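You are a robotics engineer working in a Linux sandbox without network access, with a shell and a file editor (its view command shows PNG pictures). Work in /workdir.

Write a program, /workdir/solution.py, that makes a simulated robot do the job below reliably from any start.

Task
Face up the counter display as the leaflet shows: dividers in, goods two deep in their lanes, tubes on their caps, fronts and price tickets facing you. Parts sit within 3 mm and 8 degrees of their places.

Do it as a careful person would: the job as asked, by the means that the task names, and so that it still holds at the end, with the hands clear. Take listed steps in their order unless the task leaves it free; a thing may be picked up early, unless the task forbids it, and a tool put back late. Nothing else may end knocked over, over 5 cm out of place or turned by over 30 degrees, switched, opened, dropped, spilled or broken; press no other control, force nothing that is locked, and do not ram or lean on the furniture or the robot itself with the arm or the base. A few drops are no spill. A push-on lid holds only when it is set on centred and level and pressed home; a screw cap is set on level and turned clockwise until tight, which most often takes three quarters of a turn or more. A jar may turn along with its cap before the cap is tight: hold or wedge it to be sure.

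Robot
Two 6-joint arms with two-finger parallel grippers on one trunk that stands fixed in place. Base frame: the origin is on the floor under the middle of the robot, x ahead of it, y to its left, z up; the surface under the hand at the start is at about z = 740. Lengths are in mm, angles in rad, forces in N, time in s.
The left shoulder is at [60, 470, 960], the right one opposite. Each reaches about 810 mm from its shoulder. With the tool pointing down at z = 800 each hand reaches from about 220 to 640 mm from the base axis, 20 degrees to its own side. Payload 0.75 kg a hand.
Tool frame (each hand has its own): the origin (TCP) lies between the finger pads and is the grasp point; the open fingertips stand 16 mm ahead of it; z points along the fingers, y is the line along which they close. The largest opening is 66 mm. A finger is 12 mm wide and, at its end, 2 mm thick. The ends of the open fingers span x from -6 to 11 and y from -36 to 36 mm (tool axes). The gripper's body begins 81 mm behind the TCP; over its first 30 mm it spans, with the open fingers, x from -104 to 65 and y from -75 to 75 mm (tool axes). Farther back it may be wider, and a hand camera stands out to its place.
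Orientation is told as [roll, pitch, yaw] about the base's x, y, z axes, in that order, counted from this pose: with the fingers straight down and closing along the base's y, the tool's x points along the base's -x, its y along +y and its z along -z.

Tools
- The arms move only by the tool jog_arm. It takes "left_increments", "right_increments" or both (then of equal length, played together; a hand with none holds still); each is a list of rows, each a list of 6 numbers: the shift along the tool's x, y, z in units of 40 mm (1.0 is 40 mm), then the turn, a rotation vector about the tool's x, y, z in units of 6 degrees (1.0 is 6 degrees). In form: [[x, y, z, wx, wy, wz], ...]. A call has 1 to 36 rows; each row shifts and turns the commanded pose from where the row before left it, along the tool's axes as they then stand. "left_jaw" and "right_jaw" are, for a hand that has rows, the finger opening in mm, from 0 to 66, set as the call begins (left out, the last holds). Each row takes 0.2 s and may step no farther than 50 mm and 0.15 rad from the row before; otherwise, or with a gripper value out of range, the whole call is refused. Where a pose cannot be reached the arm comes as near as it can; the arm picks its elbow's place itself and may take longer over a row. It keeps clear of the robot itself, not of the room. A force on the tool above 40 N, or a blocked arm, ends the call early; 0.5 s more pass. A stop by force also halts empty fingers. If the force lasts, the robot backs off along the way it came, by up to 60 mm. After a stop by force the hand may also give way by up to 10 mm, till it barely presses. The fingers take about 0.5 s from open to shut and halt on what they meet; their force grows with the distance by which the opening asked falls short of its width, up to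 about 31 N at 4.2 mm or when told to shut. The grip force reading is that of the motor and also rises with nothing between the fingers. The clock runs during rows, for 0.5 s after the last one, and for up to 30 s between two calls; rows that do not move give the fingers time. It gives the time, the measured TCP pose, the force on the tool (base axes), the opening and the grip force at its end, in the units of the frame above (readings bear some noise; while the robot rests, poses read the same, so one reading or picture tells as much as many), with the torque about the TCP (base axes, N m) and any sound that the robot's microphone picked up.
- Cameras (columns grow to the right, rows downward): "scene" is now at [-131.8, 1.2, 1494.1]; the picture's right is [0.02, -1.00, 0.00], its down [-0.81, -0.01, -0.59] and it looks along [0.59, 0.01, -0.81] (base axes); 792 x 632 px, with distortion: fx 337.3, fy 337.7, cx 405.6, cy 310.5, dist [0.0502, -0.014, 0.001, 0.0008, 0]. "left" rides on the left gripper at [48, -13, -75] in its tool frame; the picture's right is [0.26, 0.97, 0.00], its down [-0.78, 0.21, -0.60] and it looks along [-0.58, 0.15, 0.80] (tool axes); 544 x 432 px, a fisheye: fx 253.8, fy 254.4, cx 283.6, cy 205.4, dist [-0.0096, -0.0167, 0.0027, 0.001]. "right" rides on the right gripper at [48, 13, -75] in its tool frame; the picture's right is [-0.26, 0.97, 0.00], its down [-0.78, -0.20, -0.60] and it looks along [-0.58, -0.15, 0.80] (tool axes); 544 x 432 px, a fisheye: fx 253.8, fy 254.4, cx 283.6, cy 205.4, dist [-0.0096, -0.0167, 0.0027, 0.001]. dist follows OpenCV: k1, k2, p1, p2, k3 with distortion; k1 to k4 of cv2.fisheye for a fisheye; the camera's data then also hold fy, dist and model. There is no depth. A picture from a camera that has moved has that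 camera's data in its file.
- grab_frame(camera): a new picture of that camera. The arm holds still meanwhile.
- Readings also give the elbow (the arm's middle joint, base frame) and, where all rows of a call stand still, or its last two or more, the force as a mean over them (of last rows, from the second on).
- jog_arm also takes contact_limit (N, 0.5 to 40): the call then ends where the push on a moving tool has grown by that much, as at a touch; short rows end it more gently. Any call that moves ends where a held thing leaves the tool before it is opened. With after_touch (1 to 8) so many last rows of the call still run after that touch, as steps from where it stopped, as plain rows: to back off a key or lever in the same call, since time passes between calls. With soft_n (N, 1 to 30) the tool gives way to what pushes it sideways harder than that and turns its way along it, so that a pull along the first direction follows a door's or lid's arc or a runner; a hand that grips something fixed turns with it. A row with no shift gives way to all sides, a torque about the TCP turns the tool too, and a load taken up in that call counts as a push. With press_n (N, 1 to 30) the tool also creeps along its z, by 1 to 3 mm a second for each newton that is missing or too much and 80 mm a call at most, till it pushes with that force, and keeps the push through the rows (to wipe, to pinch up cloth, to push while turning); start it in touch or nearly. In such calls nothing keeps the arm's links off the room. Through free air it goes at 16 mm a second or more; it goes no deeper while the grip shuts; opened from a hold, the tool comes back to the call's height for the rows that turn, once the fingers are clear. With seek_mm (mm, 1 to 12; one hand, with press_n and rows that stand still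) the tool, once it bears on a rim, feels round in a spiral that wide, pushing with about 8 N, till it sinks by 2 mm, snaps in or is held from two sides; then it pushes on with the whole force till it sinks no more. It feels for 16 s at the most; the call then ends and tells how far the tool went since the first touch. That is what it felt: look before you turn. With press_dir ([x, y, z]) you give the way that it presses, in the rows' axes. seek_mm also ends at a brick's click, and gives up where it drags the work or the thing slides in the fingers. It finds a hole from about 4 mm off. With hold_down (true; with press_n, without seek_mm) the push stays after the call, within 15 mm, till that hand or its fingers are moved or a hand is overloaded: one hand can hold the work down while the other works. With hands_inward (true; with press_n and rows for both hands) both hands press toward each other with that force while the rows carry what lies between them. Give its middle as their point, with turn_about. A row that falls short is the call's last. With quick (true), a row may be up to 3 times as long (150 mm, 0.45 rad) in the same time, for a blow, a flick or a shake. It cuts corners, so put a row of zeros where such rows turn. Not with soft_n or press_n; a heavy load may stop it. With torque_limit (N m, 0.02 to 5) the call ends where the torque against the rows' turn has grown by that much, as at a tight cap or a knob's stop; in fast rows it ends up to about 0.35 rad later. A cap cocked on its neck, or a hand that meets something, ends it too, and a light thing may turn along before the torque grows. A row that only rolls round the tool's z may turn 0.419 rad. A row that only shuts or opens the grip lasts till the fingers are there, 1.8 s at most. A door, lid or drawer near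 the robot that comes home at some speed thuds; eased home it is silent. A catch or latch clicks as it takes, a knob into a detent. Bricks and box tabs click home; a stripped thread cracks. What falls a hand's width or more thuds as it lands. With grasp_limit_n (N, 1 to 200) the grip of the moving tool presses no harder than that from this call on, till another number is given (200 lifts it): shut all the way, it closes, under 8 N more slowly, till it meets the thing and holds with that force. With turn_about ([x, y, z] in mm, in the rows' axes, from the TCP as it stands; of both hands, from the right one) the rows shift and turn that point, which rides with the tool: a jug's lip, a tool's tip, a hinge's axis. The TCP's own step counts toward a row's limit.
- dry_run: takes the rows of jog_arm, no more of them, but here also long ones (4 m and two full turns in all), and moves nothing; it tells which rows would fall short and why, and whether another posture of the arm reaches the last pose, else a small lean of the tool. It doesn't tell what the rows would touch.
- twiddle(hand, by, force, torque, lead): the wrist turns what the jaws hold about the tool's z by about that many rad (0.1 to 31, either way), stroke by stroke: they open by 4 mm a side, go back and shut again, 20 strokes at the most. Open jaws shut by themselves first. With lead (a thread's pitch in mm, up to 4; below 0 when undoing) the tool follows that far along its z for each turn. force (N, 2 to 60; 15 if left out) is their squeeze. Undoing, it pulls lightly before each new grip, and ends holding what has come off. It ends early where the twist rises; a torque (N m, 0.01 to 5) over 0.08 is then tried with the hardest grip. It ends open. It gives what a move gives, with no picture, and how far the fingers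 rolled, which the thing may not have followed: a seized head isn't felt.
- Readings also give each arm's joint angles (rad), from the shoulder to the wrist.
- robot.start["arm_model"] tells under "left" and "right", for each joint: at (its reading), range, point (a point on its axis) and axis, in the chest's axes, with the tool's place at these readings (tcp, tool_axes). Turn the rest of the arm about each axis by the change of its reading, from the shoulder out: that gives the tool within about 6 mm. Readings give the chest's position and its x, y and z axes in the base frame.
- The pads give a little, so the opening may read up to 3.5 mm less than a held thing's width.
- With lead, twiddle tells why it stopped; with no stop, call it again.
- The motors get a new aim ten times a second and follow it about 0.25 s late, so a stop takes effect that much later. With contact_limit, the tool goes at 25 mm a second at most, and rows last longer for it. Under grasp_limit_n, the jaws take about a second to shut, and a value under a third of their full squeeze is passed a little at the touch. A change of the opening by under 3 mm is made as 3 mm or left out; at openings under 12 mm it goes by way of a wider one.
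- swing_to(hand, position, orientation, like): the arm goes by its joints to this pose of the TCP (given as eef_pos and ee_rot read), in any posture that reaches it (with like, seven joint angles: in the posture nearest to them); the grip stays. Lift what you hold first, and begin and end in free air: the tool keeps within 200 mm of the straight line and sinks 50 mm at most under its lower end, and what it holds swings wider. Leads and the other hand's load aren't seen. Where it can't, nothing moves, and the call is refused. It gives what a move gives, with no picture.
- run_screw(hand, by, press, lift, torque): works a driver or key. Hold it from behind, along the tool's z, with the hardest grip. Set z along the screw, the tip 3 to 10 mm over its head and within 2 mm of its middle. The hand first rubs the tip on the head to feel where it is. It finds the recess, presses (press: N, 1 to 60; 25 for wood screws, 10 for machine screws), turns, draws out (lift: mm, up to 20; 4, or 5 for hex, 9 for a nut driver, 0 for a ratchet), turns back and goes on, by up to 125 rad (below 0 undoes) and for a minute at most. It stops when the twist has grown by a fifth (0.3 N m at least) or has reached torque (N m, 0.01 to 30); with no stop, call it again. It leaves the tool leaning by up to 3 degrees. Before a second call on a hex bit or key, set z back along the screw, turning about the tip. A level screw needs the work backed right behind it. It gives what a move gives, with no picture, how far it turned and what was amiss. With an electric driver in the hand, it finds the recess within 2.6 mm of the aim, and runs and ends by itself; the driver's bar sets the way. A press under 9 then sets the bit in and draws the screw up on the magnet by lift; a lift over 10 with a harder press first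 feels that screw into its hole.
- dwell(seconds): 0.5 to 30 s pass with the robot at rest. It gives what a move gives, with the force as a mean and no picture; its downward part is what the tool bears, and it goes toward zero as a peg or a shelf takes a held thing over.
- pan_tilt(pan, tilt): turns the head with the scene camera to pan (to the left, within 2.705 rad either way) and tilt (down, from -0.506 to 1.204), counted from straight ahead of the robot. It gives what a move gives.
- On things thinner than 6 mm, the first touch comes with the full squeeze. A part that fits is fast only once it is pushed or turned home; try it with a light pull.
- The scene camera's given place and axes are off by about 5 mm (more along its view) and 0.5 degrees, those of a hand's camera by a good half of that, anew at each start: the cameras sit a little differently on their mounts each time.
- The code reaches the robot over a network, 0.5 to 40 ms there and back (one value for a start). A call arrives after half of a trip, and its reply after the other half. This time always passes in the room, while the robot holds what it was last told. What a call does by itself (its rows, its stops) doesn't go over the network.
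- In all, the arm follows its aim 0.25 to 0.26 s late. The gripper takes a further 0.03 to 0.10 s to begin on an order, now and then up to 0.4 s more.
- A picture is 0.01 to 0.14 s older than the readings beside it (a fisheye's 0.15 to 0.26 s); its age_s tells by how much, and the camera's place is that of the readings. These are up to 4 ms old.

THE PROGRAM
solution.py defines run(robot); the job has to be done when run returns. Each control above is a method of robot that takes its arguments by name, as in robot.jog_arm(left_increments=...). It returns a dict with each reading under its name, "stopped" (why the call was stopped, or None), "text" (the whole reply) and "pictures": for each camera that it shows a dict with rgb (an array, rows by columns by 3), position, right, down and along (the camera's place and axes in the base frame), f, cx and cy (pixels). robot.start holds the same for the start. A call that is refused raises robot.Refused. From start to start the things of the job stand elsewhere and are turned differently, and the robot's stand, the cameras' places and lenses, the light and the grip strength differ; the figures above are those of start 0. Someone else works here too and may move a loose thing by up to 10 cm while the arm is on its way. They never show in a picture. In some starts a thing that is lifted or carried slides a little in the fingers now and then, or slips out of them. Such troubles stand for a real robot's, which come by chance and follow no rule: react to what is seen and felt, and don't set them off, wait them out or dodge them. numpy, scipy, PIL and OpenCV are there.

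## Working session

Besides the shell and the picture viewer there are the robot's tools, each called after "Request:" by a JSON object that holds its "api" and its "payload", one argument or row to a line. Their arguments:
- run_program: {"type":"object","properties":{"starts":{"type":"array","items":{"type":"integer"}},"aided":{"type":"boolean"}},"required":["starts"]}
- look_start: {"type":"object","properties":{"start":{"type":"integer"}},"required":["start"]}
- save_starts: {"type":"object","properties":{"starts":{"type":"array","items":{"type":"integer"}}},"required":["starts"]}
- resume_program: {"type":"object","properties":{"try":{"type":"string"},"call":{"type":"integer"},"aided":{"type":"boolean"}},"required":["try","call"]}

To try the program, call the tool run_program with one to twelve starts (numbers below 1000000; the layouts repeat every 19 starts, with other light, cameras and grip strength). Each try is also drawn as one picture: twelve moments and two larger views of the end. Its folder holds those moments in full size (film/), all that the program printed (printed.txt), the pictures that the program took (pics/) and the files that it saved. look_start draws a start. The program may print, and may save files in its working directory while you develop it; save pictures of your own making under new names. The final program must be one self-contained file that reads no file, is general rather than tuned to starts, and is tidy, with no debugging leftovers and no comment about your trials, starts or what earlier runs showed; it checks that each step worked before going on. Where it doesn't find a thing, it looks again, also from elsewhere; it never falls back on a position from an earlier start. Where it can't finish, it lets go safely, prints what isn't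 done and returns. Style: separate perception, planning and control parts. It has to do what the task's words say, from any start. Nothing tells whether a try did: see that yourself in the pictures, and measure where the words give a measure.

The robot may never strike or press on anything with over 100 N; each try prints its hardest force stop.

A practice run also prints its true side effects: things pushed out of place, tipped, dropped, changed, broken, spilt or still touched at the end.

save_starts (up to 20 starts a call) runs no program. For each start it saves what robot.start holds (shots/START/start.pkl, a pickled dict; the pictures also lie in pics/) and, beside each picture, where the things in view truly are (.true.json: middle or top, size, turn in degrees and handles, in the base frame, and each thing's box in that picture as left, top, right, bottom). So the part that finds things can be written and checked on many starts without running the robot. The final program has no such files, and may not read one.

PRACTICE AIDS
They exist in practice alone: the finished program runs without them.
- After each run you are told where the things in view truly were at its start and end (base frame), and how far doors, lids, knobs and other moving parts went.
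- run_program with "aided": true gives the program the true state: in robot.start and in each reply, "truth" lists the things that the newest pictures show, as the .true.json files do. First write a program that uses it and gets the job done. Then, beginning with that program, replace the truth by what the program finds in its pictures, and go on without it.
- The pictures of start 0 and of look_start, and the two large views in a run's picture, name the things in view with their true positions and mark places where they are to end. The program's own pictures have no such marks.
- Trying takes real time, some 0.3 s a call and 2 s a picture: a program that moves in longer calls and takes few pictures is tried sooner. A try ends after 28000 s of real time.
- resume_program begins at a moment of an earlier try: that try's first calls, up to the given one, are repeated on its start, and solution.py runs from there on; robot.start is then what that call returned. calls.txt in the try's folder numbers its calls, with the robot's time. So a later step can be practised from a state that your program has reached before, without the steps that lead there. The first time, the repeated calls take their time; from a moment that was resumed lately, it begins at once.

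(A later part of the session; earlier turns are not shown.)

```bash
cd /workdir && cat src/f_plans.py
```

```text
# ======================================================================
# Planning: which hand takes what, how, and by way of which spots
# ======================================================================

MODELS = tuple(Kinematics(hand) for hand in SIDES)
MARGIN = np.array([0.1, 0.05, 0.17, 0.1, 0.1, 0.1])
EASY_TORQUE = 10.7
STANDOFF, HOP_COST, ORDER_WEIGHT = 90.0, 5.0, 2.5
LIFTS = (30.0, 56.0, 112.0)
TWISTS = np.array([-50, -35, -18, 18, 35, 50]) * DEG
SURE_TWIST = 20 * DEG
TICKET_LEANS = np.array([12, 15, 18, 21, 24]) * DEG
PUSH_LEANS = np.arange(15, 36, 3) * DEG
TICKET_BITE = 3.5
GRIP, OUTSIDE, ABOVE, GATE = 0, 4, 6, 8
SIGHT_LINES = 4000
HAND_CORNERS = np.vstack([solid.points for solid in finger_solids(WIDE_OPEN)] + gripper_parts("left"))
ANY_THING = Shape([block(TABLE_X, TABLE_Y, (0, 205))])


def stations(tools, lift):
    """Tool poses on the empty hand's way from a grasp (up to OUTSIDE) and on the loaded hand's (up to GATE)."""
    back = np.array([0, 12, 28, 55, STANDOFF, 0, 0, 25, 50])[:, None]
    up = np.array([0, 0, 0, 0, 0, 0.5, 1, 1, 1])[:, None] * lift
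    return shifted(tools[..., None, :, :], up * UP - back * tools[..., None, :3, 2])


def reach(tools, payload, caution=1.0):
    """Postures for rows of tool poses, by arm and wrist bend, and the strain of each row on joint limits and shoulder."""
    q = np.swapaxes(np.stack([model.solve(tools) for model in MODELS]), -2, -3)
    room = np.minimum(q - JOINT_LOW, JOINT_HIGH - q).min(-2) / MARGIN
    room[..., 4] = np.minimum(room[..., 4], np.abs(q[..., 4]).min(-1) / 0.25)
    easy = (room.min(-1) > caution) & (np.ptp(q, axis=-2).max(-1) < 1.5 - 0.3 * caution)
    strain = np.where(easy, np.sum(np.maximum(room, 1) ** -2.0, -1), np.inf)
    strain[easy] += (2 * np.maximum(MODELS[0].torques(q[easy, GRIP], payload)[:, 1] - EASY_TORQUE, 0)) ** 2
    return q, strain


@dataclass
class Visit:
    """A hand's visit to a pose of a thing: the postures at its stations, and how the thing is lifted and twisted."""
    arm: Kinematics
    pose: np.ndarray
    lift: float
    twist: float
    postures: np.ndarray


def swept(thing, visit):
    """The postures that mark out the room an arm takes as it puts a thing down; it leans farther to push a ticket home."""
    postures, push = visit.postures[[GRIP, OUTSIDE, ABOVE, GATE]], None
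    if thing.kind in TICKETS:
        leaning = visit.pose @ pose(turn_y(tilt_of(visit.pose) - PUSH_LEANS[-1])) @ inverse(thing.local)
        push = visit.arm.track(stations(leaning, 0)[:OUTSIDE + 1], postures[0])
    return postures if push is None else np.vstack([postures, push[[GRIP, OUTSIDE]]])


class Access:
    """The cheapest known visits to take or leave a thing somewhere, by arm, grasp and wrist bend.

    Visits that are much like a shunned one cost more.
    """

    def __init__(self, kind, shunned=()):
        self.kind, self.shunned = kind, shunned
        self.costs = np.full((2, len(kind.grasps), 2), np.inf)
        self.visits = np.empty(self.costs.shape, object)

    @property
    def least(self):
        return self.costs.min()

    @property
    def best(self):
        return self.visits.flat[np.argmin(self.costs)]

    def add(self, at, lift, bodies, twist=0.0, extra=0.0, caution=1.0):
        """Try all grasps on the thing at a pose, and keep the visits that are cheaper than those known."""
        kind, at_turned = self.kind, at @ standing(0, 0, 0, twist)
        if kind.cloud.clearance(at[None], [body for body in bodies if isinstance(body, Thing)], 5)[0] < -6:
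            return self
        tried = np.flatnonzero([grasp.steers or not twist for grasp in kind.grasps])
        q, costs = reach(stations(at_turned @ kind.tools[tried], lift), kind.mass, caution)
        costs += extra + np.array([kind.grasps[i].cost / 2 for i in tried])[:, None]
        for visit in self.shunned:
            arm = MODELS.index(visit.arm)
            apart = np.linalg.norm((q[arm, :, :, GRIP] - visit.postures[GRIP]) * JOINT_WEIGHT, axis=-1)
            costs[arm] += 4 * np.exp(-np.nan_to_num(apart / 0.25) ** 2)
        gaps = np.array([WIDE_OPEN if twist else kind.grasps[i].gap for i in tried])
        loose = [b for b in bodies if isinstance(b, Thing) and b.is_loose]
        fixed = [b for b in bodies if b not in loose]
        needed = min(1.5, kind.cloud.clearance(shifted(at, 3 * UP)[None], bodies, 5)[0] - 0.7) - 2 * (1 - caution)
        for arm, gap in itertools.product(range(2), set(gaps)):
            row, bend = np.nonzero((costs[arm] < self.costs[arm, tried]) & (gaps == gap)[:, None])
            if not len(row):
                continue
            ways, grasp = q[arm, row, bend], tried[row]
            room = np.minimum(*[Mover(MODELS[arm], group, gap).clearance(ways.reshape(-1, 6), 25 + more) - more
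                                for group, more in ((fixed, 0), (loose, 4 * caution))]).reshape(len(ways), -1).min(1)
            carried = MODELS[arm].tool(ways[:, OUTSIDE + 1:]) @ inverse(kind.tools[grasp, None])
            free = kind.cloud.clearance(carried.reshape(-1, 4, 4), bodies, 5).reshape(len(ways), -1).min(1) > needed
            total = costs[arm, row, bend] + np.where(free & (room > 3.5 * caution), (9.5 / np.maximum(room, 1)) ** 3, np.inf)
            for k in np.flatnonzero(total < self.costs[arm, grasp, bend]):
                index = arm, grasp[k], bend[k]
                self.costs[index], self.visits[index] = total[k], Visit(MODELS[arm], at, lift, twist, ways[k])
        return self


@dataclass
class Hop:
    """One carry of a thing: into its place, or else to a spot on the table, with a visit to the place ahead."""
    thing: Thing
    place: Place
    grasp: Grasp
    source: Visit
    target: Visit
    cost: float
    ahead: Visit = None


class Planner:
    def __init__(self, scene, rng):
        self.scene, self.rng = scene, rng
        self.spot_tables, self.entry_costs, self.shunned = {}, {}, []

    def exit(self, thing, bodies):
        """The ways to take a thing from where it is."""
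        access = Access(thing.kind.fallen if thing.has_fallen else thing.kind, self.shunned)
        local = transform(inverse(self.scene.display.pose), thing.centre)
        steers = any(grasp.steers for grasp in access.kind.grasps) and tilt_of(thing.pose) < 0.1
        for lift in LIFTS if DISPLAY.hull.distance(local) < 110 else LIFTS[:1]:
            access.add(thing.pose, lift, bodies, extra=(lift - LIFTS[0]) / 200)
            for twist in TWISTS if steers and access.least > 0.9 else ():
                access.add(thing.pose, lift, bodies, twist, 1 + (twist / 0.6) ** 2 + (lift - LIFTS[0]) / 200)
        return access

    def entry(self, place, bodies, kind=None, caution=1.0):
        """The ways to put a thing into its place. A ticket has to go in leaning, for the goods stand close behind."""
        access, at = Access(kind or place.kind, self.shunned), self.scene.where(place)
        if place.kind in TICKETS:
            for lean in TICKET_LEANS:
                leaning = at @ pose(turn_y(-lean), (place.depth - TICKET_BITE) * UP)
                access.add(leaning, place.lift, bodies, extra=(lean / 0.2) ** 2, caution=caution)
        else:
            for yaw in np.arange(0, 2 * np.pi - 0.1, place.kind.period):
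                access.add(at @ standing(0, 0, 0, yaw), place.lift, bodies, caution=caution)
        return access

    def spots(self, kind):
        """Poses all over the table, for fallen goods also lying ones, and the strain of each by arm and grasp."""
        if kind not in self.spot_tables:
            x, y, yaw = self.rng.uniform((TABLE_X[0] + 25, -560, -np.pi), (300, 560, np.pi), (5000, 3)).T
            x[::3] = self.rng.uniform(TABLE_X[0] + 25, -30, len(x[::3]))
            poses = self.scene.table.pose @ standing(x, y, 0, yaw)
            if kind.grasps is kind.cross_grasps:
                poses = poses @ self.rng.choice(np.concatenate([ways.reshape(-1, 4, 4) for ways in kind.stances]), len(poses))
            poses = poses[(np.abs(poses[:, 1, 3]) < 480) & (self.room_at(kind, poses, [self.scene.display]) > 12)][:1800]
            strain = np.concatenate([self.strain_at(kind, part) for part in batches(poses, 60)], 1)
            self.spot_tables[kind] = poses, np.moveaxis(strain, 0, 1) + [grasp.cost / 2 for grasp in kind.grasps]
        return self.spot_tables[kind]

    def strain_at(self, kind, poses):
        """How hard a thing is to reach on the bare table, by arm, pose and grasp."""
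        tools = poses[:, None] @ kind.tools
        lowest = tools[..., 2, 3] + (tools[..., 2, :3] @ HAND_CORNERS.T).min(-1)
        strain = reach(stations(tools, LIFTS[0])[:, :, [GRIP, OUTSIDE]], kind.mass)[1].min(-1)
        return np.where(lowest > self.scene.table.pose[2, 3] + 3.5, strain, np.inf)

    def room_at(self, kind, poses, bodies):
        """How far a thing standing at each pose would be from other bodies and from the table's edge."""
        inside = transform(inverse(self.scene.table.pose) @ poses, kind.shape.hull.points)
        edge = np.minimum(inside[..., 0] - TABLE_X[0], TABLE_Y[1] - np.abs(inside[..., 1])).min(1)
        return np.minimum(edge, kind.cloud.clearance(poses, [b for b in bodies if b is not self.scene.table], 70))

    def hop(self, thing, place, source, target, onward=0.0):
        """The best single carry between two accesses that does not tip the thing far on its way."""
        costs, hops = source.costs[..., None] + target.costs[:, :, None], []
        for arm, index, first, second in np.argwhere(np.isfinite(costs) & (costs < costs.min() + 6)):
            grasp, visits = source.kind.grasps[index], (source.visits[arm, index, first], target.visits[arm, index, second])
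            way = np.linspace(*(visit.postures[GATE] for visit in visits), 9)
            tilts = tilt_of(MODELS[arm].tool(way) @ inverse(grasp.pose))
            swing = (tilts.max() - tilts[[0, -1]].max()) / (0.3 if grasp.steers else 0.55)
            cost = costs[arm, index, first, second] + 0.25 * np.linalg.norm((way[-1] - way[0]) * JOINT_WEIGHT) + swing ** 2
            if swing < 2 and not (place and abs(visits[0].twist) > SURE_TWIST):
                hops.append(Hop(thing, place, grasp, *visits, cost + onward))
        return min(hops, key=lambda hop: hop.cost, default=None)

    def relay(self, thing, source, finish, bodies, allowed=None):
        """The first hop of the cheapest chain of spots. finish: the last hop's cost by arm and grasp.

        With allowed, a test of spots, the thing is only to be set aside on one that passes it.
        """
        poses, strain = self.spots(source.kind)
        room = self.room_at(thing.kind, poses, bodies)
        crowding = np.where((room > 14) & (allowed is None or allowed(poses)), (25 / np.maximum(room, 1)) ** 2, np.inf)
        poses, strain, crowding = (values[np.isfinite(crowding)] for values in (poses, strain, crowding))
        walk = np.linalg.norm(poses[:, :3, 3] - thing.pose[:3, 3], axis=1) / 400
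        start, checked = source.costs.min(-1), {}
        for _ in range(80 if len(poses) else 0):
            last = (strain + finish).min((1, 2)) + crowding
            middle = strain + last[:, None, None] + HOP_COST
            before = (strain + middle.min(0)).min((1, 2)) + crowding
            onward = np.minimum(last, before)
            if allowed is not None:
                onward = crowding + 0.5 * np.minimum(onward, 20)
            total = (strain + start).min((1, 2)) + onward + walk
            chain = [np.argmin(total)]
            if np.isinf(total[chain[0]]):
                return None
            if allowed is None and before[chain[0]] < last[chain[0]]:
                chain.append(np.argmin((middle + strain[chain[0]]).min((1, 2))))
            unchecked = [spot for spot in chain if spot not in checked]
            if unchecked:
                checked[unchecked[0]] = Access(source.kind, self.shunned).add(poses[unchecked[0]], LIFTS[0], bodies)
                strain[unchecked[0]] = np.maximum(checked[unchecked[0]].costs.min(-1) - 0.3, 0)
                continue
            hop = self.hop(thing, None, source, checked[chain[0]], onward[chain[0]] + HOP_COST)
            if hop is not None:
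                return hop
            crowding[chain[0]] = np.inf
        return None

    def stand_up(self, thing):
        """The first hop of a way to stand fallen goods on the table again; they may have to be laid down another way first."""
        def upright(poses):
            return tilt_of(poses) < 0.1
        bodies = self.scene.bodies(but=[thing])
        source, (poses, strain) = self.exit(thing, bodies), self.spots(thing.kind.fallen)
        finish = strain[upright(poses)].min(0)
        hops = self.relay(thing, source, finish, bodies, upright), self.relay(thing, source, finish + HOP_COST, bodies)
        return min(filter(None, hops), key=lambda hop: hop.cost, default=None)

    def outlook(self, filled, waiting):
        """The least cost of entering all waiting places, in the best order, once others are filled."""
        costs = []
        for place in waiting:
            beside = frozenset(p for p in filled if np.linalg.norm(p.local[:2, 3] - place.local[:2, 3]) < 125)
            if (place, beside) not in self.entry_costs:
                bodies = [self.scene.display, *self.scene.backdrop] + [Body(p.kind.shape, self.scene.where(p)) for p in beside]
                self.entry_costs[place, beside] = self.entry(place, bodies).costs.min(initial=40)
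            costs.append(self.entry_costs[place, beside] + self.outlook(filled | {place}, waiting - {place}))
        return min(costs, default=0.0)

    def first_hops(self, jobs, ignored=()):
        """For pairs of a thing and a place, the first hop of a way that brings it there; cheapest first."""
        filled, waiting = {thing.place for thing in self.scene.things} - {None}, {place for _, place in jobs}
        hops, others = [], []
        for thing, place in jobs:
            bodies = self.scene.bodies(but=(thing, *ignored))
            source, target = self.exit(thing, bodies), self.entry(place, bodies)
            if np.isinf(source.least + target.least):
                continue
            later = ORDER_WEIGHT * self.outlook(filled | {place}, waiting - {place}) + (ORDER_WEIGHT - 1) * target.least
            hops += filter(None, [self.hop(thing, place, source, target, later)])
            if thing.kind not in TICKETS:
                others.append((source.least + target.least + later, thing, source, target, later, bodies))
        for least, thing, source, target, later, bodies in sorted(others, key=lambda job: job[0]):
            if least + HOP_COST + 2 < min((hop.cost for hop in hops), default=np.inf):
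                hop = self.relay(thing, source, target.costs.min(-1) + later, bodies)
                hops += [replace(hop, ahead=target.best)] if hop else []
        return sorted(hops, key=lambda hop: hop.cost)

    def aside(self, thing, keep_off):
        """A hop that sets a thing down in the open, well away from some points."""
        bodies = self.scene.bodies(but=[thing])
        source, place = self.exit(thing, bodies), next(p for p in PLACES[::-1] if p.kind is thing.kind)

        def allowed(poses):
            x, y, _ = transform(inverse(self.scene.display.pose), poses[:, :3, 3]).T
            apart = np.linalg.norm(poses[:, None, :2, 3] - keep_off[:, :2], axis=-1).min(1)
            return (apart > 150) & ((x < 0) | (np.abs(y) > 300))
        return self.relay(thing, source, self.entry(place, [self.scene.display], source.kind).costs.min(-1), bodies, allowed)

    def clearing_hop(self, wanted):
        """A hop that sets aside a loose thing which is in the way of a wanted hop, or of the one after it."""
        visits = [visit for visit in (wanted.source, wanted.target, wanted.ahead) if visit]
        room = {thing: min(Mover(visit.arm, [thing]).clearance(visit.postures).min() for visit in visits)
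                for thing in self.scene.things if thing.is_loose and thing is not wanted.thing}
        blockers = sorted((thing for thing in room if room[thing] < 13), key=room.get)
        links = [visit.arm.links(visit.postures) for visit in visits]
        passed = np.vstack([np.linspace(wrists, tools[:, :3, 3], 5).reshape(-1, 3) for _, wrists, tools, _ in links])
        hop = next(filter(None, (self.aside(thing, passed) for thing in blockers)), None)
        return hop and replace(hop, cost=wanted.cost + len(blockers) * (HOP_COST + 1))

    def shut_in(self):
        """The loose goods that would be hard to take once the rows are filled."""
        scene = self.scene
        bare = [scene.display, scene.table, *scene.backdrop]
        rows = [Body(place.kind.shape, scene.where(place)) for place in PLACES if place.kind in GOODS]
        near = [thing for thing in scene.things if thing.is_loose and thing.kind in GOODS
                and np.linalg.norm(transform(inverse(scene.display.pose), thing.pose[:3, 3]) - (200, 0, 0)) < 290]
        return [thing for thing in near if self.exit(thing, bare + rows).least > self.exit(thing, bare).least + 4]

    def next_hop(self, jobs):
        """The best next move toward the jobs; None if nothing can be done."""
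        hops = self.first_hops(jobs)
        best = hops[0].cost if hops else np.inf
        if jobs[0][1].step == 2:
            for thing in self.shut_in():
                own = [hop for hop in hops if hop.thing is thing]
                hop = own[0] if own and own[0].cost < best + HOP_COST else self.aside(thing, thing.pose[None, :3, 3])
                if hop is not None:
                    return hop
        filled = {thing.place for thing in self.scene.things} - {None}
        if best > ORDER_WEIGHT * self.outlook(filled, {place for _, place in jobs}) + HOP_COST + 3:
            for wanted in self.first_hops(jobs, [thing for thing in self.scene.things if thing.is_loose])[:3]:
                if wanted.cost + HOP_COST + 1 < min((hop.cost for hop in hops), default=np.inf):
                    hops += filter(None, [self.clearing_hop(wanted)])
        return min(hops, key=lambda hop: hop.cost, default=None)

    def onward(self, hop, q):
        """How a hop goes on from a posture, with the thing as it really sits in the fingers: as planned, or else to any spot.

        A ticket does not stand by itself.
        """
        thing, bodies = hop.thing, self.scene.bodies(but=[hop.thing])
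        kind = replace(thing.kind, grasps=[replace(hop.grasp, pose=inverse(thing.local))])
        source, here = Access(kind), (MODELS.index(hop.source.arm), 0, int(q[4] < 0))
        source.costs[here], source.visits[here] = 0, replace(hop.source, postures=np.tile(q, (GATE + 1, 1)))
        if hop.place:
            target = self.entry(hop.place, bodies, kind, 0.5)
        else:
            target = Access(kind).add(hop.target.pose, hop.target.lift, bodies, caution=0.5)
        planned = self.hop(thing, hop.place, source, target)
        if planned or thing.kind in TICKETS:
            return planned
        return self.relay(thing, source, np.zeros((2, 1)), bodies, lambda poses: np.ones(len(poses), bool))

    def viewpoints(self, sense, point, around, tilt, far):
        """Postures from which a hand's camera sees a point along some of the lines of sight given by angles and length."""
        sight = turn_z(around) @ turn_y(np.pi - tilt) @ turn_z(self.rng.uniform(-np.pi, np.pi, SIGHT_LINES))
        cameras = pose(sight @ turn_x(self.rng.uniform(-0.35, 0.05, SIGHT_LINES)), point - far[:, None] * sight[..., 2])
        q = sense.model.solve(cameras @ inverse(sense.mount))
        q = q[(sense.model.slack(q) > 0.12) & (np.abs(q[..., 4]) > 0.3)]
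        return q, (sense.model.tool(q) @ sense.mount)[:, :3, 3]

    def first_free(self, sense, postures, others=()):
        """The first of some postures that keeps well clear of the scene, and above all things while any is still about."""
        scene = self.scene
        about = any(thing.missing or thing.is_loose for thing in scene.things)
        mover = Mover(sense.model, [*scene.bodies(), *others] + about * [Body(ANY_THING, scene.table.pose)])
        for part in batches(postures, 100):
            free = part[mover.clearance(part, 30) >= 30] if len(part) else part
            if len(free):
                return free[0]
        return None

    def vantage(self, sense, point, distance=280.0, azimuth=None):
        """A posture close to its present one from which a hand's camera sees a point."""
        draw = partial(self.rng.uniform, size=SIGHT_LINES)
        around = draw(-np.pi, np.pi) if azimuth is None else azimuth + draw(-0.4, 0.4)
        q, eyes = self.viewpoints(sense, point, around, draw(0 if azimuth is None else 0.55, 0.95), draw(0.75, 1.7) * distance)
        cost = np.linalg.norm((q - sense.q) * JOINT_WEIGHT, axis=-1) + 2 * np.abs(np.linalg.norm(eyes - point, axis=1) / distance - 1)
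        return self.first_free(sense, q[np.argsort(cost)])

    def lookout(self, sense, holder, thing, visit):
        """A posture from which the idle hand's camera sees much of a thing as it is put down, across the holding fingers."""
        draw, point = partial(self.rng.uniform, size=SIGHT_LINES), transform(visit.pose, thing.shape.centre)
        q, eyes = self.viewpoints(sense, point, draw(-np.pi, np.pi), draw(0.5, 1.35), draw(0.5, 1) * sense.range)
        arms = [holder.bodies(posture) for posture in swept(thing, visit)]
        points, normals, _, _ = thing.shape.swatches
        blinds, far, shown = self.scene.present(but=[thing]) + arms[0], np.linalg.norm(eyes - point, axis=1), np.zeros(len(q))
        for start, normal in zip(transform(visit.pose, points[:60]), normals[:60] @ visit.pose[:3, :3].T):
            rays = unit(eyes - start)
            depths = [b.shape.hull.cast(transform(inverse(b.pose), start), rays @ b.pose[:3, :3])[0] for b in blinds]
            shown += (np.min(depths, 0) > far) * np.maximum(rays @ normal, 0) / 60
        worth = shown / far * (0.3 + np.abs(unit(eyes - point) @ visit.arm.tool(visit.postures[GRIP])[:3, 1]))
        order = np.argsort(0.15 * np.linalg.norm((q - sense.q) * JOINT_WEIGHT, axis=-1) - np.log(worth + 1e-9))
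        return self.first_free(sense, q[order[shown[order] > 0.04]], sum(arms, []))
```

```bash
cd /workdir && cat dev/spy.py dev/rec.py dev/lib.py; cat src/g_arm.py
```

```text
import time, traceback, builtins, resource
SPY = open('spy.txt', 'w')
MOST_CALLS = 1700
class Budget(BaseException): pass
def print(*a, loud=False):
    builtins.print(*a, file=SPY, flush=True)
    if loud or not str(a[0]).startswith(('  ', 'HOP')): builtins.print(*[str(x)[:700 if 'CRASH' in a else 150] for x in a])
def fm(v, k=1): return ' '.join('%.1f' % (x * k) for x in v)
def last(robot): return next((e['reply'] for e in robot.log[::-1] if 't' in e.get('reply', {})), robot.start)
def short(b): return ''.join(w[0] for w in b.kind.name.split()) if isinstance(b, Thing) else 'D'
def describe(sc, hop):
    g = hop.grasp.pose; z = g[:3, 2]; goal = inverse(sc.display.pose) @ hop.target.pose
    return '%-18s %s -> %-16s (%4.0f %4.0f %4.0f) %s h%3.0f tilt %2.0f az %3.0f lift %.0f tw %.0f lean %.0f cost %.1f' % (hop.thing.kind.name, np.round(hop.thing.pose[:2, 3]), hop.place.name if hop.place else 'spot', *goal[:2, 3], yaw_of(goal) / DEG, hop.source.arm.hand[0], g[2, 3], np.arccos(-z[2]) / DEG, np.arctan2(-g[0, 1], g[1, 1]) / DEG % 180, hop.source.lift, hop.source.twist / DEG, tilt_of(goal) / DEG, hop.cost)
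def truth_of(robot, scene, thing):
    """true foot (display frame), yaw, tilt"""
    if 'truth' not in robot.start: return None
    b = [t for t in robot.start['truth'] if t['name'] == 'blue price ticket'][0]['centre']; origin = np.array([b[0], 50 * round((b[1] - 42.5) / 50), 740])
    truth = next((e['reply']['truth'] for e in robot.log[::-1] if e['name'] == 'grab_frame' and 'truth' in e.get('reply', {})), [])
    mine = transform(inverse(scene.display.pose), thing.centre); tr = [t for t in truth if t['name'] == thing.kind.name]
    if not tr: return None
    t = min(tr, key=lambda t: np.linalg.norm(t['centre'] - origin - mine)); yaw = (t['yaw'] + 90) * DEG
    return t['centre'] - origin + 1.4 * thing.kind.round * np.array([np.cos(yaw), np.sin(yaw), 0]), yaw, t['tilt']
def truth_error(robot, scene, thing):
    t = truth_of(robot, scene, thing)
    if t is None: return ''
    local = inverse(scene.display.pose) @ thing.pose
    return 'err %s yaw %.1f tilt %s/%.1f' % (fm(transform(local, thing.shape.centre) - t[0]), wrap(yaw_of(local) - t[1], thing.kind.period) / DEG, t[2], tilt_of(thing.pose) / DEG)
def placed_text(robot, scene, thing):
    off = inverse(scene.where(thing.place)) @ thing.pose; t = truth_of(robot, scene, thing)
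    text = 'believed %s %.0f/%.0f' % (fm(off[:3, 3]), wrap(yaw_of(off), thing.kind.period) / DEG, tilt_of(off) / DEG)
    if t: text += ' true %s %.0f/%s' % (fm(t[0] - transform(thing.place.local, thing.shape.centre)), wrap(t[1], thing.kind.period) / DEG, t[2])
    return text
def spy(robot, job):
    rig, scene = job.rig, job.scene; look = rig.finder.look; state = dict(focus=None, troubles=0, hops=0)
    def watched(sense, view, *a, **k):
        if len(robot.log) > MOST_CALLS: raise Budget
        t0 = time.time(); before = sense.body.pose; was = [(t.missing, t.centre, t.pose) for t in scene.things]; seen = look(sense, view, *a, **k); d = difference(sense.body.pose, before); f = state['focus']
        robot.note(kind='pic', hand=sense.name, camera=view.pose, gain=view.gain, tool=sense.body.pose, gap=rig.arms[sense.name].gap if sense.name in SIDES else 0, arms={a.hand: (a.q, a.gap) for a in rig.arms.values()}, display=scene.display.pose, things=[(t.kind.name, t.pose, t.missing) for t in scene.things], seen={scene.things.index(b) if b in scene.things else -1: v for b, v in seen.items()})
        extra = ''
        if f is not None and sense.name != 'scene':
            extra = truth_error(robot, scene, f) + ' at %s' % fm((inverse(scene.display.pose) @ f.pose)[:3, 3])
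            if f.carrier is not None:
                g = state['grasp']; e = difference(f.local, inverse(g.pose)); extra += ' in hand %s|%s' % (fm(transform(f.local, g.pose[:3, 3])), fm(e[3:], 1 / DEG))
        for t, (m, c, p) in zip(scene.things, was):
            if not m and np.linalg.norm(difference(p, t.pose)[3:]) > .5: extra += ' [%s TURN %.0f]' % (short(t), np.linalg.norm(difference(p, t.pose)[3:]) / DEG)
            if t.missing != m and (len(robot.log) > 30 or t.missing): extra += ' [%s %s]' % (short(t), 'LOST' if t.missing else 'found')
            elif not m and np.linalg.norm(t.centre - c) > 5: extra += ' [%s JUMP %.0f]' % (short(t), np.linalg.norm(t.centre - c))
        print('  #%d %s d %.1f/%.1f [%s] %s %.1fs' % (len(robot.log), sense.name[0], np.linalg.norm(d[:3]), np.linalg.norm(d[3:]) / DEG, ' '.join('%s%s%.0f' % ('*' if b is f else '', short(b), 100 * v) for b, v in seen.items() if b is f or v < .5 or b is scene.display), extra, time.time() - t0))
        return seen
    rig.finder.look = watched
    run, pick, touch, check = Carry.run, Carry.pick, Carry.touch_down, Job.check
    def my_run(c):
        state.update(focus=c.thing, grasp=c.hop.grasp, hops=state['hops'] + 1)
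        print('HOP #%d t=%.0f' % (len(robot.log), last(robot)['t']), describe(scene, c.hop)); robot.note(kind='hop', text=describe(scene, c.hop))
        try: run(c)
        except Trouble as e:
            print('  TROUBLE #%d' % len(robot.log), e); state['troubles'] += 1
            if state['troubles'] > 10: raise Budget
            raise
        finally: state['focus'] = None; robot.save()
        if c.thing.place: print('  PLACED', placed_text(robot, scene, c.thing))
        elif c.hop.place: print('  DIVERTED')
    def my_pick(c):
        pick(c); print('  holds: gap %.1f (width %.1f) grip %.1f' % (c.arm.gap, c.hop.grasp.width, last(robot)[c.arm.hand + '_grasp_force']))
    def my_touch(c):
        n, p = len(robot.log), c.pressure(); touch(c); print('  touch: pressure %.1f -> %.1f in %d, height %.1f off %s' % (p, c.pressure(), len(robot.log) - n, c.height(), fm(c.thing.pose[:2, 3] - c.goal.pose[:2, 3])))
    post = rig.post_watcher
    def my_post(arm, thing, visit):
        t0 = time.time(); w = post(arm, thing, visit)
        if w is None: print('  NO WATCHER')
        else:
            e = (w.body.pose @ w.mount)[:3, 3] - transform(visit.pose, thing.shape.centre)
            print('  watcher far %.0f az %.0f elev %.0f across %.2f' % (np.linalg.norm(e), np.arctan2(-e[1], -e[0]) / DEG, np.arcsin(unit(e)[2]) / DEG, abs(unit(e) @ visit.arm.tool(visit.postures[GRIP])[:3, 1])))
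        return w
    rig.post_watcher = my_post
    def my_check(j, step):
        ok = check(j, step); print('  CHECK step', step, ok)
        for t in sorted([t for t in scene.things if t.place and (t.place.step == step or step == 4)], key=lambda t: PLACES.index(t.place)): print('   ', t.place.name, placed_text(robot, scene, t))
        return ok
    Carry.run, Carry.pick, Carry.touch_down, Job.check = my_run, my_pick, my_touch, my_check
    return state
_run, _init = run, Job.__init__
def run(robot):
    robot = Recorder(robot); t0 = time.time(); states = []
    def init(job, r): _init(job, r); states.append(spy(robot, job))
    Job.__init__ = init
    try: _run(robot)
    except Budget: print('BUDGET')
    except Exception: print('CRASH', traceback.format_exc()[-700:])
    finally:
        print('END calls %d hops %d t %.0f real %.0f cpu %.0f MB %d' % (len(robot.log), states[0]['hops'], last(robot)['t'], time.time() - t0, time.process_time(), resource.getrusage(0).ru_maxrss >> 10)); robot.save()


class Recorder:
    def __init__(self, robot):
        self._r, self.log, self.start, self.Refused = robot, [], robot.start, robot.Refused
        self.notes = []
    def __getattr__(self, name):
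        f = getattr(self._r, name)
        def call(**kw):
            e = dict(name=name, kw=kw); self.log.append(e)
            try: e['reply'] = f(**kw)
            except self.Refused as x:
                e['refused'] = str(x); print('REFUSED', name, x); raise
            if e['reply'].get('stopped'): print('STOPPED', len(self.log), name, e['reply']['stopped'])
            r = e['reply']
            if r.get('pictures'):
                e['reply'] = dict(r, pictures={})
                for c, p in r['pictures'].items():
                    with open('pics.bin', 'ab') as f_: at = f_.tell(); f_.write(np.ascontiguousarray(p['rgb'], np.uint8).tobytes())
                    e['reply']['pictures'][c] = dict(p, rgb=(at, p['rgb'].shape))
            return r
        return call
    def note(self, **kw):
        self.notes.append(dict(call=len(self.log), **kw))
    def save(self):
        import pickle
        pickle.dump(dict(start=self.start, log=self.log, notes=self.notes), open('log.pkl', 'wb'))
np.set_printoptions(precision=2, suppress=True, linewidth=170)
import glob, pickle, json, time, os
for _f in sorted(glob.glob('/workdir/src/*.py')): exec(compile(open(_f).read(), _f, 'exec'))
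np.set_printoptions(precision=2, suppress=True, linewidth=170)
def load(run):
    run=glob.glob(f'/workdir/runs/{run:03d}_*')[0] if isinstance(run,int) else run if run[0]=='/' else '/workdir/runs/'+run
    L=pickle.load(open(run+'/log.pkl','rb'))
    if os.path.exists(run+'/pics.bin'):
        mm=np.memmap(run+'/pics.bin',np.uint8,'r')
        for e in L['log']:
            for p in e.get('reply',{}).get('pictures',{}).values(): at,sh=p['rgb']; p['rgb']=mm[at:at+np.prod(sh)].reshape(sh)
    return L
def tile(ims,name,n=3):
    ims=list(ims)
    while len(ims)%n: ims.append(np.zeros_like(ims[0]))
    cv2.imwrite('/workdir/v/'+name,np.vstack([np.hstack(ims[i:i+n]) for i in range(0,len(ims),n)]))
def overlay(view,sets,scale=2):
    im=cv2.resize(np.clip(view.rgb[:,:,::-1]*view.gain[::-1],0,255).astype(np.uint8),None,fx=scale,fy=scale,interpolation=cv2.INTER_CUBIC)
    for e in sets:
        px=view.pixels(transform(e.body.pose,e.points))
        for i,p in enumerate(px):
            c=(0,255,255)
            if e.found is not None:
                r=abs((p-e.found[i])@e.normals[i]); c=(0,220,0) if r<1.2*e.noise[i] and e.weight[i]>.3 else (0,0,255) if e.weight[i]>.3 else (255,0,255)
            cv2.circle(im,tuple(np.rint(((p+.5)*scale-.5)*8).astype(int)),8,c,-1,cv2.LINE_AA,3)
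    return im
def show(view,tracked,bodies,scale=2,reach=2):
    sets=[expected_edges(view,b,bodies) for b in tracked]
    for e in sets: match_edges(view,e,reach*e.noise)
    return overlay(view,sets,scale)
def read_pose(r,h): return pose(Rotation.from_euler('xyz',r[h+'_ee_rot']).as_matrix()@TOOL_DOWN,r[h+'_eef_pos'])
def upright(view,at,fov=60,size=(260,400),im=None):
    eye=view.pose[:3,3]; z=unit(np.array(at)-eye); x=unit(np.cross(z,UP)); y=np.cross(z,x); f=size[1]/2/np.tan(fov*DEG/2)
    u,v=np.meshgrid(np.arange(size[0])-size[0]/2,np.arange(size[1])-size[1]/2)
    px=view.pixels(eye+u[...,None]*x+v[...,None]*y+f*z)
    return np.clip(view.sample(px)[:,:,::-1],0,255).astype(np.uint8).copy()
fm=lambda v,k=1:' '.join('%6.1f'%(x*k) for x in v)
exec(open('/workdir/dev/truth.py').read())
def replay(L,call):
    n=[n for n in L['notes'] if n['kind']=='pic' and n['call']==call][0]
    v=View(L['log'][call-1]['reply']['pictures'][n['hand']]); v.pose=n['camera']; v.gain=n['gain']
    B=[Body(DISPLAY,n['display'])]+[Body(KINDS[k].shape,p) for k,p,m in n['things'] if not m]
    al=B+[Body(TABLE,n['display'])]+([Body(hand_shape(round(n['gap'])),n['tool'])] if n['hand']!='scene' else [])
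    for h,(q,g) in n.get('arms',{}).items():
        if h!=n['hand']: al=[Kinematics(h).body(q),Body(hand_shape(round(g)),Kinematics(h).tool(q))]+al
    return v,B,al
def pics(run,calls,n=3,scale=1,name='a.png',dots=True):
    L=load(run); ims=[]
    for c in calls:
        v,B,al=replay(L,c); im=show(v,B if dots else [],al,scale); im=cv2.resize(im,(int(544*scale),int(432*scale))); cv2.putText(im,str(c),(4,22),0,.7,(0,255,255),2); ims.append(im)
    tile(ims,name,n)
def calls(run,a,b):
    L=load(run)
    for i in range(a,b+1):
        e=L['log'][i-1]; r=e.get('reply',{}); h=e['kw'].get('hand') or e['kw'].get('camera') or [k for k in e['kw'] if 'incr' in k][0].split('_')[0]
        if e['name']=='grab_frame': print(i,'pic'); continue
        if not r: print(i,e); continue
        print(i,e['name'][:5],h[0],len(e['kw'].get(h+'_increments',[])),e['kw'].get(h+'_jaw',''),'pos',fm(r[h+'_eef_pos']),'rot',fm(r[h+'_ee_rot'],57.3),'F',fm(r[h+'_force']),'gap',r[h+'_finger_gap'],r[h+'_grasp_force'],r['stopped'] or '',r.get('sound',''))
def truth_at(L,call):
    tr=[]
    for e in L['log'][:call][::-1]:
        if 'reply' in e and e['name']=='grab_frame': return e['reply']['truth']
def single(L,call,name,near,spread=3,fix=None):
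    v,B,al=replay(L,call); D=B[0]; b=min([b for b in B if b.shape is KINDS[name].shape],key=lambda b:np.linalg.norm((inverse(D.pose)@b.pose)[:2,3]-near[:2]))
    c0=v.pose; b0=D.pose@standing(*near); hand=al[-1]; m=inverse(c0)@hand.pose
    if fix: fix(B)
    def place(x): v.pose=nudged(c0,x[:6]); hand.local=v.pose@m; b.local=nudged(b0,x[6:])
    f=align([(v,[D,b],al)],place,np.diag(np.r_[1.5,1.5,1.5,.005,.005,.005,RESTING*spread]**2),0,(2,1,.4,0,0))
    return f,v,b,D,al
def plot(series,size=(320,260),title=''):
    im=np.full((size[1],size[0],3),255,np.uint8); P=np.vstack([np.c_[x,y] for x,y in series]); lo,hi=P.min(0),P.max(0); sp=np.maximum(hi-lo,1e-6); lo=lo-.08*sp; sp=sp*1.16
    to=lambda p:np.rint(np.c_[(p[:,0]-lo[0])/sp[0]*size[0],size[1]-(p[:,1]-lo[1])/sp[1]*size[1]]).astype(np.int32)
    for k in (0,1):
        st=10**np.floor(np.log10(sp[k]/3)); st*=[1,2,5][int(np.searchsorted([2,5],sp[k]/3/st))]
        for v in np.arange(np.ceil(lo[k]/st),(lo[k]+sp[k])/st)*st:
            p=np.array([lo,lo+sp]); p[:,k]=v; a,b=to(p); cv2.line(im,tuple(a),tuple(b),(220,220,220)); cv2.putText(im,'%g'%round(v,4),(int(a[0])+1,int(a[1])-2),0,.35,(90,90,90))
    for (x,y),c in zip(series,[(200,0,0),(0,0,220),(0,150,0),(0,140,220),(160,0,160),(0,0,0)]*5):
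        p=to(np.c_[x,y]); cv2.polylines(im,[p],False,c,1,cv2.LINE_AA)
        for q in p: cv2.circle(im,tuple(q),2,c,-1)
    cv2.putText(im,title,(60,14),0,.5,(0,0,0)); cv2.rectangle(im,(0,0),size,(0,0,0)); return im
def frames(s):
    L=load(glob.glob('/workdir/runs/01[45]_start%d'%s)[0]); return L,[(e['kw']['camera'],e['reply']) for e in L['log'] if e['name']=='grab_frame']
def events(run,thr=3):
    """truth changes of things that are far from both hands"""
    L=load('/workdir/runs/'+run); prev={}; tcp={h:np.array(L['start'][h+'_eef_pos']) for h in SIDES}; gap={h:66 for h in SIDES}; jaw=dict(gap); last=[]
    known=[dict(t) for t in L['start']['truth']]
    for i,e in enumerate(L['log'],1):
        r=e.get('reply',{})
        for h in SIDES:
            if h+'_eef_pos' in r: tcp[h]=np.array(r[h+'_eef_pos'])
            jaw[h]=e['kw'].get(h+'_jaw',jaw[h])
        if r.get('sound'): print(i,'SOUND',r['sound'])
        todo=[]; free=list(known)
        for t in r.get('truth',[]):
            m=[k for k in free if k['name']==t['name'] and np.linalg.norm(np.subtract(k['centre'],t['centre']))<thr and abs(k['tilt']-t['tilt'])<4 and abs(wrap(k['yaw']-t['yaw'],360))<5]
            if m: free=[k for k in free if k is not m[0]]
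            else: todo.append(t)
        for t in todo:
            m=[k for k in free if k['name']==t['name']]
            if not m: known.append(dict(t)); continue
            k=min(m,key=lambda k:np.linalg.norm(np.subtract(k['centre'],t['centre']))-1e3*k.get('held',0))
            held=any(jaw[h]==0 and np.linalg.norm(tcp[h]-t['centre'])<115 for h in SIDES)
            if not held and not k.get('held'): print(i,e['name'][:4],t['name'],k['centre'],k['yaw'],k['tilt'],'->',t['centre'],t['yaw'],t['tilt'],'| tcp',*[np.round(tcp[h]) for h in SIDES])
            k.update(t); k['held']=held
    return L
def full(L,n):
    v,B,al=replay(L,n['call']); lf=[t for t in L['start'].get('truth',[])+[t for e in L['log'][:60] for t in e.get('reply',{}).get('truth',[])] if t['name']=='leaflet']
    return v,B,al+[Body(CARTONS,n['display']),ROBOT_BASE]+[Body(LEAFLET,true_pose(t)) for t in lf[:1]]
def scene_at(L,call):
    n=[n for n in L['notes'] if n['kind']=='pic' and n['call']<=call][-1]; v,B,al=full(L,n)
    sc=Scene(); sc.display.local=n['display']; sc.backdrop+=[a for a in al if a.shape is LEAFLET]
    for t,(k,p,m) in zip(sc.things,n['things']):
        t.local=p; t.missing=m; t.confirmed=True
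        for pl in PLACES:
            if pl.kind is t.kind and np.linalg.norm(sc.where(pl)[:3,3]-p[:3,3])<8: t.place=pl
    for h in sc.hands: h.motors=n['arms'][h.name][0]; h.update()
    return sc


# ======================================================================
# Control: one arm
# ======================================================================

SAG_PER_TORQUE = np.array([0.0, 2.85, 1.55, 11.0, 5.0, 0.0]) * 1e-3
SAG_PER_LOAD = np.array([0.0, 10.0, 8.0, 10.0, 10.0, 0.0]) * 1e-3
PLAY = np.array([3.0, 8.5, 6.0, 3.8, 3.8, 3.6]) * 1e-3
PLAY_PER_TORQUE = np.array([0.0, 1.4, 0.7, 0.0, 0.0, 0.0]) * 1e-3
SCATTER = np.array([0.7, 1.6, 1.8, 1.2, 1.5, 1.2]) * 1e-3
JOINT_SETS = np.array(list(itertools.product((0.0, 1.0), repeat=6))[1:])
MISS_WEIGHT = np.array([1.0, 1.0, 0.3, 22.0, 22.0, 40.0])
SHOULDER = np.eye(6)[1]
LEAST_BEND = 0.068
MOST_STRAIN = 22.0


class Trouble(Exception):
    """A step did not work as planned."""


class FellShort(Trouble):
    """An arm came to rest before the end of its rows, without having met anything."""


class Slipped(Trouble):
    """What a hand held has left its grip."""


class Stalled(Trouble):
    """An arm cannot raise what it holds."""


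def off_straight(last, aims):
    """The aims, changed so that the wrist keeps off its straight posture or steps across it in one row."""
    def bent(aim, angle):
        return np.r_[aim[:4], np.copysign(max(abs(angle), LEAST_BEND), angle), aim[5]]

    for aim in aims:
        if aim[4] * last[4] < 0:
            middle = last + (aim - last) * last[4] / (last[4] - aim[4])
            yield from (bent(middle, np.copysign(0, end[4])) for end in (last, aim))
        last = bent(aim, aim[4])
        yield last


class Arm:
    """Moves one arm through true postures, leading its motors by their errors, sag and friction."""

    def __init__(self, robot, sense):
        self.robot, self.sense = robot, sense
        self.hand, self.model = sense.name, sense.model
        self.drift, self.aim = np.zeros(6), None
        self.read(robot.start)

    @property
    def q(self):
        return self.sense.q

    @property
    def pose(self):
        return self.sense.body.pose

    def read(self, reply):
        turned = Rotation.from_euler("xyz", reply[f"{self.hand}_ee_rot"]).as_matrix()
        self.reading = pose(turned @ TOOL_DOWN, reply[f"{self.hand}_eef_pos"])
        self.gap = float(reply[f"{self.hand}_finger_gap"])
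        q = np.delete(np.array(reply[f"{self.hand}_joint angles"], float), 2)
        weight = np.array([1, 1, 1, 120, 120, 120])[:, None]
        slope = self.model.jacobian(q) * weight
        miss = difference(self.reading, self.model.tool(q)) * weight[:, 0]
        self.sense.motors = q + np.linalg.solve(slope.T @ slope + 3000 * np.eye(6), slope.T @ miss)
        self.sense.body.shape = hand_shape(round(self.gap))
        self.sense.update()
        if reply.get("stopped"):
            self.aim = None
            raise (Slipped if "left the tool" in reply["stopped"] else Trouble)(f"the {self.hand} arm was stopped: {reply['stopped']}")
        if "out of reach" in reply["text"]:
            self.aim = None
            raise FellShort(f"the {self.hand} arm did not get there")

    def sag(self, q):
        """How far the joints rest beyond their aim in the middle of their play."""
        own, loaded = self.model.torques(q), self.model.torques(q, self.sense.payload)
        return SAG_PER_TORQUE * own + SAG_PER_LOAD * (loaded - own) + self.drift

    def play(self, q):
        """How far an aim may stray either way before friction lets the joint follow."""
        return PLAY + PLAY_PER_TORQUE * np.abs(self.model.torques(q, self.sense.payload))

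    def rest(self):
        """The present aim; after a stop it is set anew where the motors are."""
        if self.aim is None:
            with suppress(Trouble):
                self.swing(self.sense.motors - self.sag(self.sense.motors))
        return self.sense.motors if self.aim is None else self.aim

    def strain(self):
        """How far the tool is held above the height at which its aim would leave it in free air."""
        motors = self.sense.motors
        return (self.model.tool(motors) - self.model.tool(self.rest() + self.sag(motors)))[2, 3]

    def jog(self, aims, **options):
        """Send motor aims as rows of tool increments, and give the arm time to settle."""
        rows, self.aim = [], self.rest()
        for aim in off_straight(self.aim, aims + 2 * aims[-1:]):
            for count in itertools.count(1):
                poses = self.model.tool(np.linspace(self.aim, aim, count + 1))
                steps = inverse(poses[:-1]) @ poses[1:]
                steps = np.c_[steps[:, :3, 3], turn_vector(steps[:, :3, :3])]
                if np.all(np.linalg.norm(steps.reshape(-1, 2, 3), axis=2) < (48, 0.145)):
                    break
            rows += (steps / np.repeat([40, 6 * DEG], 3)).tolist()
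            self.aim = aim
        for first in range(0, len(rows), 36):
            self.read(self.robot.jog_arm(**{f"{self.hand}_increments": rows[first:first + 36]}, **options))

    def swing(self, aim):
        goal = self.model.tool(aim)
        try:
            reply = self.robot.swing_to(
                hand=self.hand, position=goal[:3, 3].tolist(), like=np.insert(aim, 2, 0).tolist(),
                orientation=Rotation.from_matrix(goal[:3, :3] @ TOOL_DOWN).as_euler("xyz").tolist())
        except self.robot.Refused as refusal:
            raise Trouble(f"the {self.hand} arm cannot go there: {refusal}") from None
        self.aim = aim
        self.read(reply)

    def follow(self, postures):
        """Pass through postures, one a row, and rest in the middle of the joints' play."""
        rest = self.rest()
        offset = rest - self.sense.motors + self.sag(self.sense.motors)
        start, aims, way = self.sense.motors, [], np.zeros(6)
        last = start.copy()
        for q in map(self.sense.motors_for, postures):
            moves = np.abs(q - last) > 8e-4
            way[moves], last[moves] = np.sign(q - last)[moves], q[moves]
            middle = q - self.sag(q) + offset * np.exp(-np.linalg.norm(q - start) / 0.06)
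            if not aims:
                aims.append(rest + way * self.play(q))
            aims.append(middle + way * self.play(q))
        self.jog(aims + [aims[-1], middle])
        return np.abs(way) * (self.sense.motors - q)

    def slide(self, *poses, step=8.0):
        """Move the tool along straight lines through poses."""
        path = [self.q]
        for goal in poses:
            line = self.model.line(path[-1], goal, step)
            if line is None:
                raise Trouble(f"the {self.hand} arm cannot follow a straight line there")
            path += list(line)
        self.follow(path[1:])

    def travel(self, postures):
        """Go straight from posture to posture."""
        for goal in postures:
            start = self.q
            tools = self.model.tool(np.linspace(start, goal, 20))
            steps = inverse(tools[:-1]) @ tools[1:]
            count = 2 + int(max(np.linalg.norm(steps[:, :3, 3], axis=1).sum() / 35,
                                np.linalg.norm(turn_vector(steps[:, :3, :3]), axis=1).sum() / 0.11,
                                np.abs(goal - start).max() / 0.15))
            part = np.arange(1, count + 1) / count
            miss = self.follow(start + (part - np.sin(2 * np.pi * part) / 20)[:, None] * (goal - start))
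            self.drift += 0.08 * np.clip(miss, -0.02, 0.02)

    def miss(self, goal, point, height=0.0):
        """How far a point of the tool is from where the goal pose has it, and what each joint does to that.

        With a height, the point is to hover that high, such that the shoulder alone would lower it there.
        """
        at = transform(self.pose, point)
        slope = self.model.jacobian(self.q, at)
        miss, mix = np.r_[transform(goal, point) - at, difference(goal, self.pose)[3:]], np.eye(6)
        if height:
            mix[:, 2] = -slope[:, 1] / slope[2, 1]
            mix[2, 2] = 1
        mix *= MISS_WEIGHT[:, None]
        return mix @ miss + height * MISS_WEIGHT * np.eye(6)[2], mix @ slope

    def trim(self, goal, point, within, height=0.0, tries=8):
        """Edge toward a goal, each time with the few joints that promise to end nearest."""
        for _ in range(tries):
            miss, slope = self.miss(goal, point, height)
            if np.linalg.norm(miss) < within:
                break
            slopes = slope * JOINT_SETS[:, None, :]
            steps = np.linalg.solve(np.swapaxes(slopes, 1, 2) @ slopes + 300 * np.eye(6), (miss @ slopes)[..., None])[..., 0]
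            left = np.sum((steps @ slope.T - miss) ** 2, 1) + np.sum((slopes * SCATTER) ** 2, (1, 2))
            step = 0.85 * steps[np.argmin(left)]
            middle = self.rest() + step
            self.jog([middle + 0.85 * np.sign(step) * self.play(self.q)] * 2 + [middle])
            if self.strain() > MOST_STRAIN:
                self.aim = None
                raise Trouble(f"the {self.hand} hand is held up by something")

    def lower(self, distance, point):
        """Lower a point of the tool, or raise it, with the shoulder alone."""
        step = -distance / self.model.jacobian(self.q, transform(self.pose, point))[2, 1] * SHOULDER
        start, lead = self.rest(), np.sign(step) * self.play(self.q)
        self.jog(list(np.linspace(start, start + step, 2 + int(abs(distance) / 3)) + lead) + [start + step + lead, start + step])

    def set_jaw(self, gap):
        self.jog([self.rest()] * 2, **{f"{self.hand}_jaw": float(gap)})

    def open(self, gap=WIDE_OPEN):
        if self.gap < gap - 2:
            self.set_jaw(gap)
```

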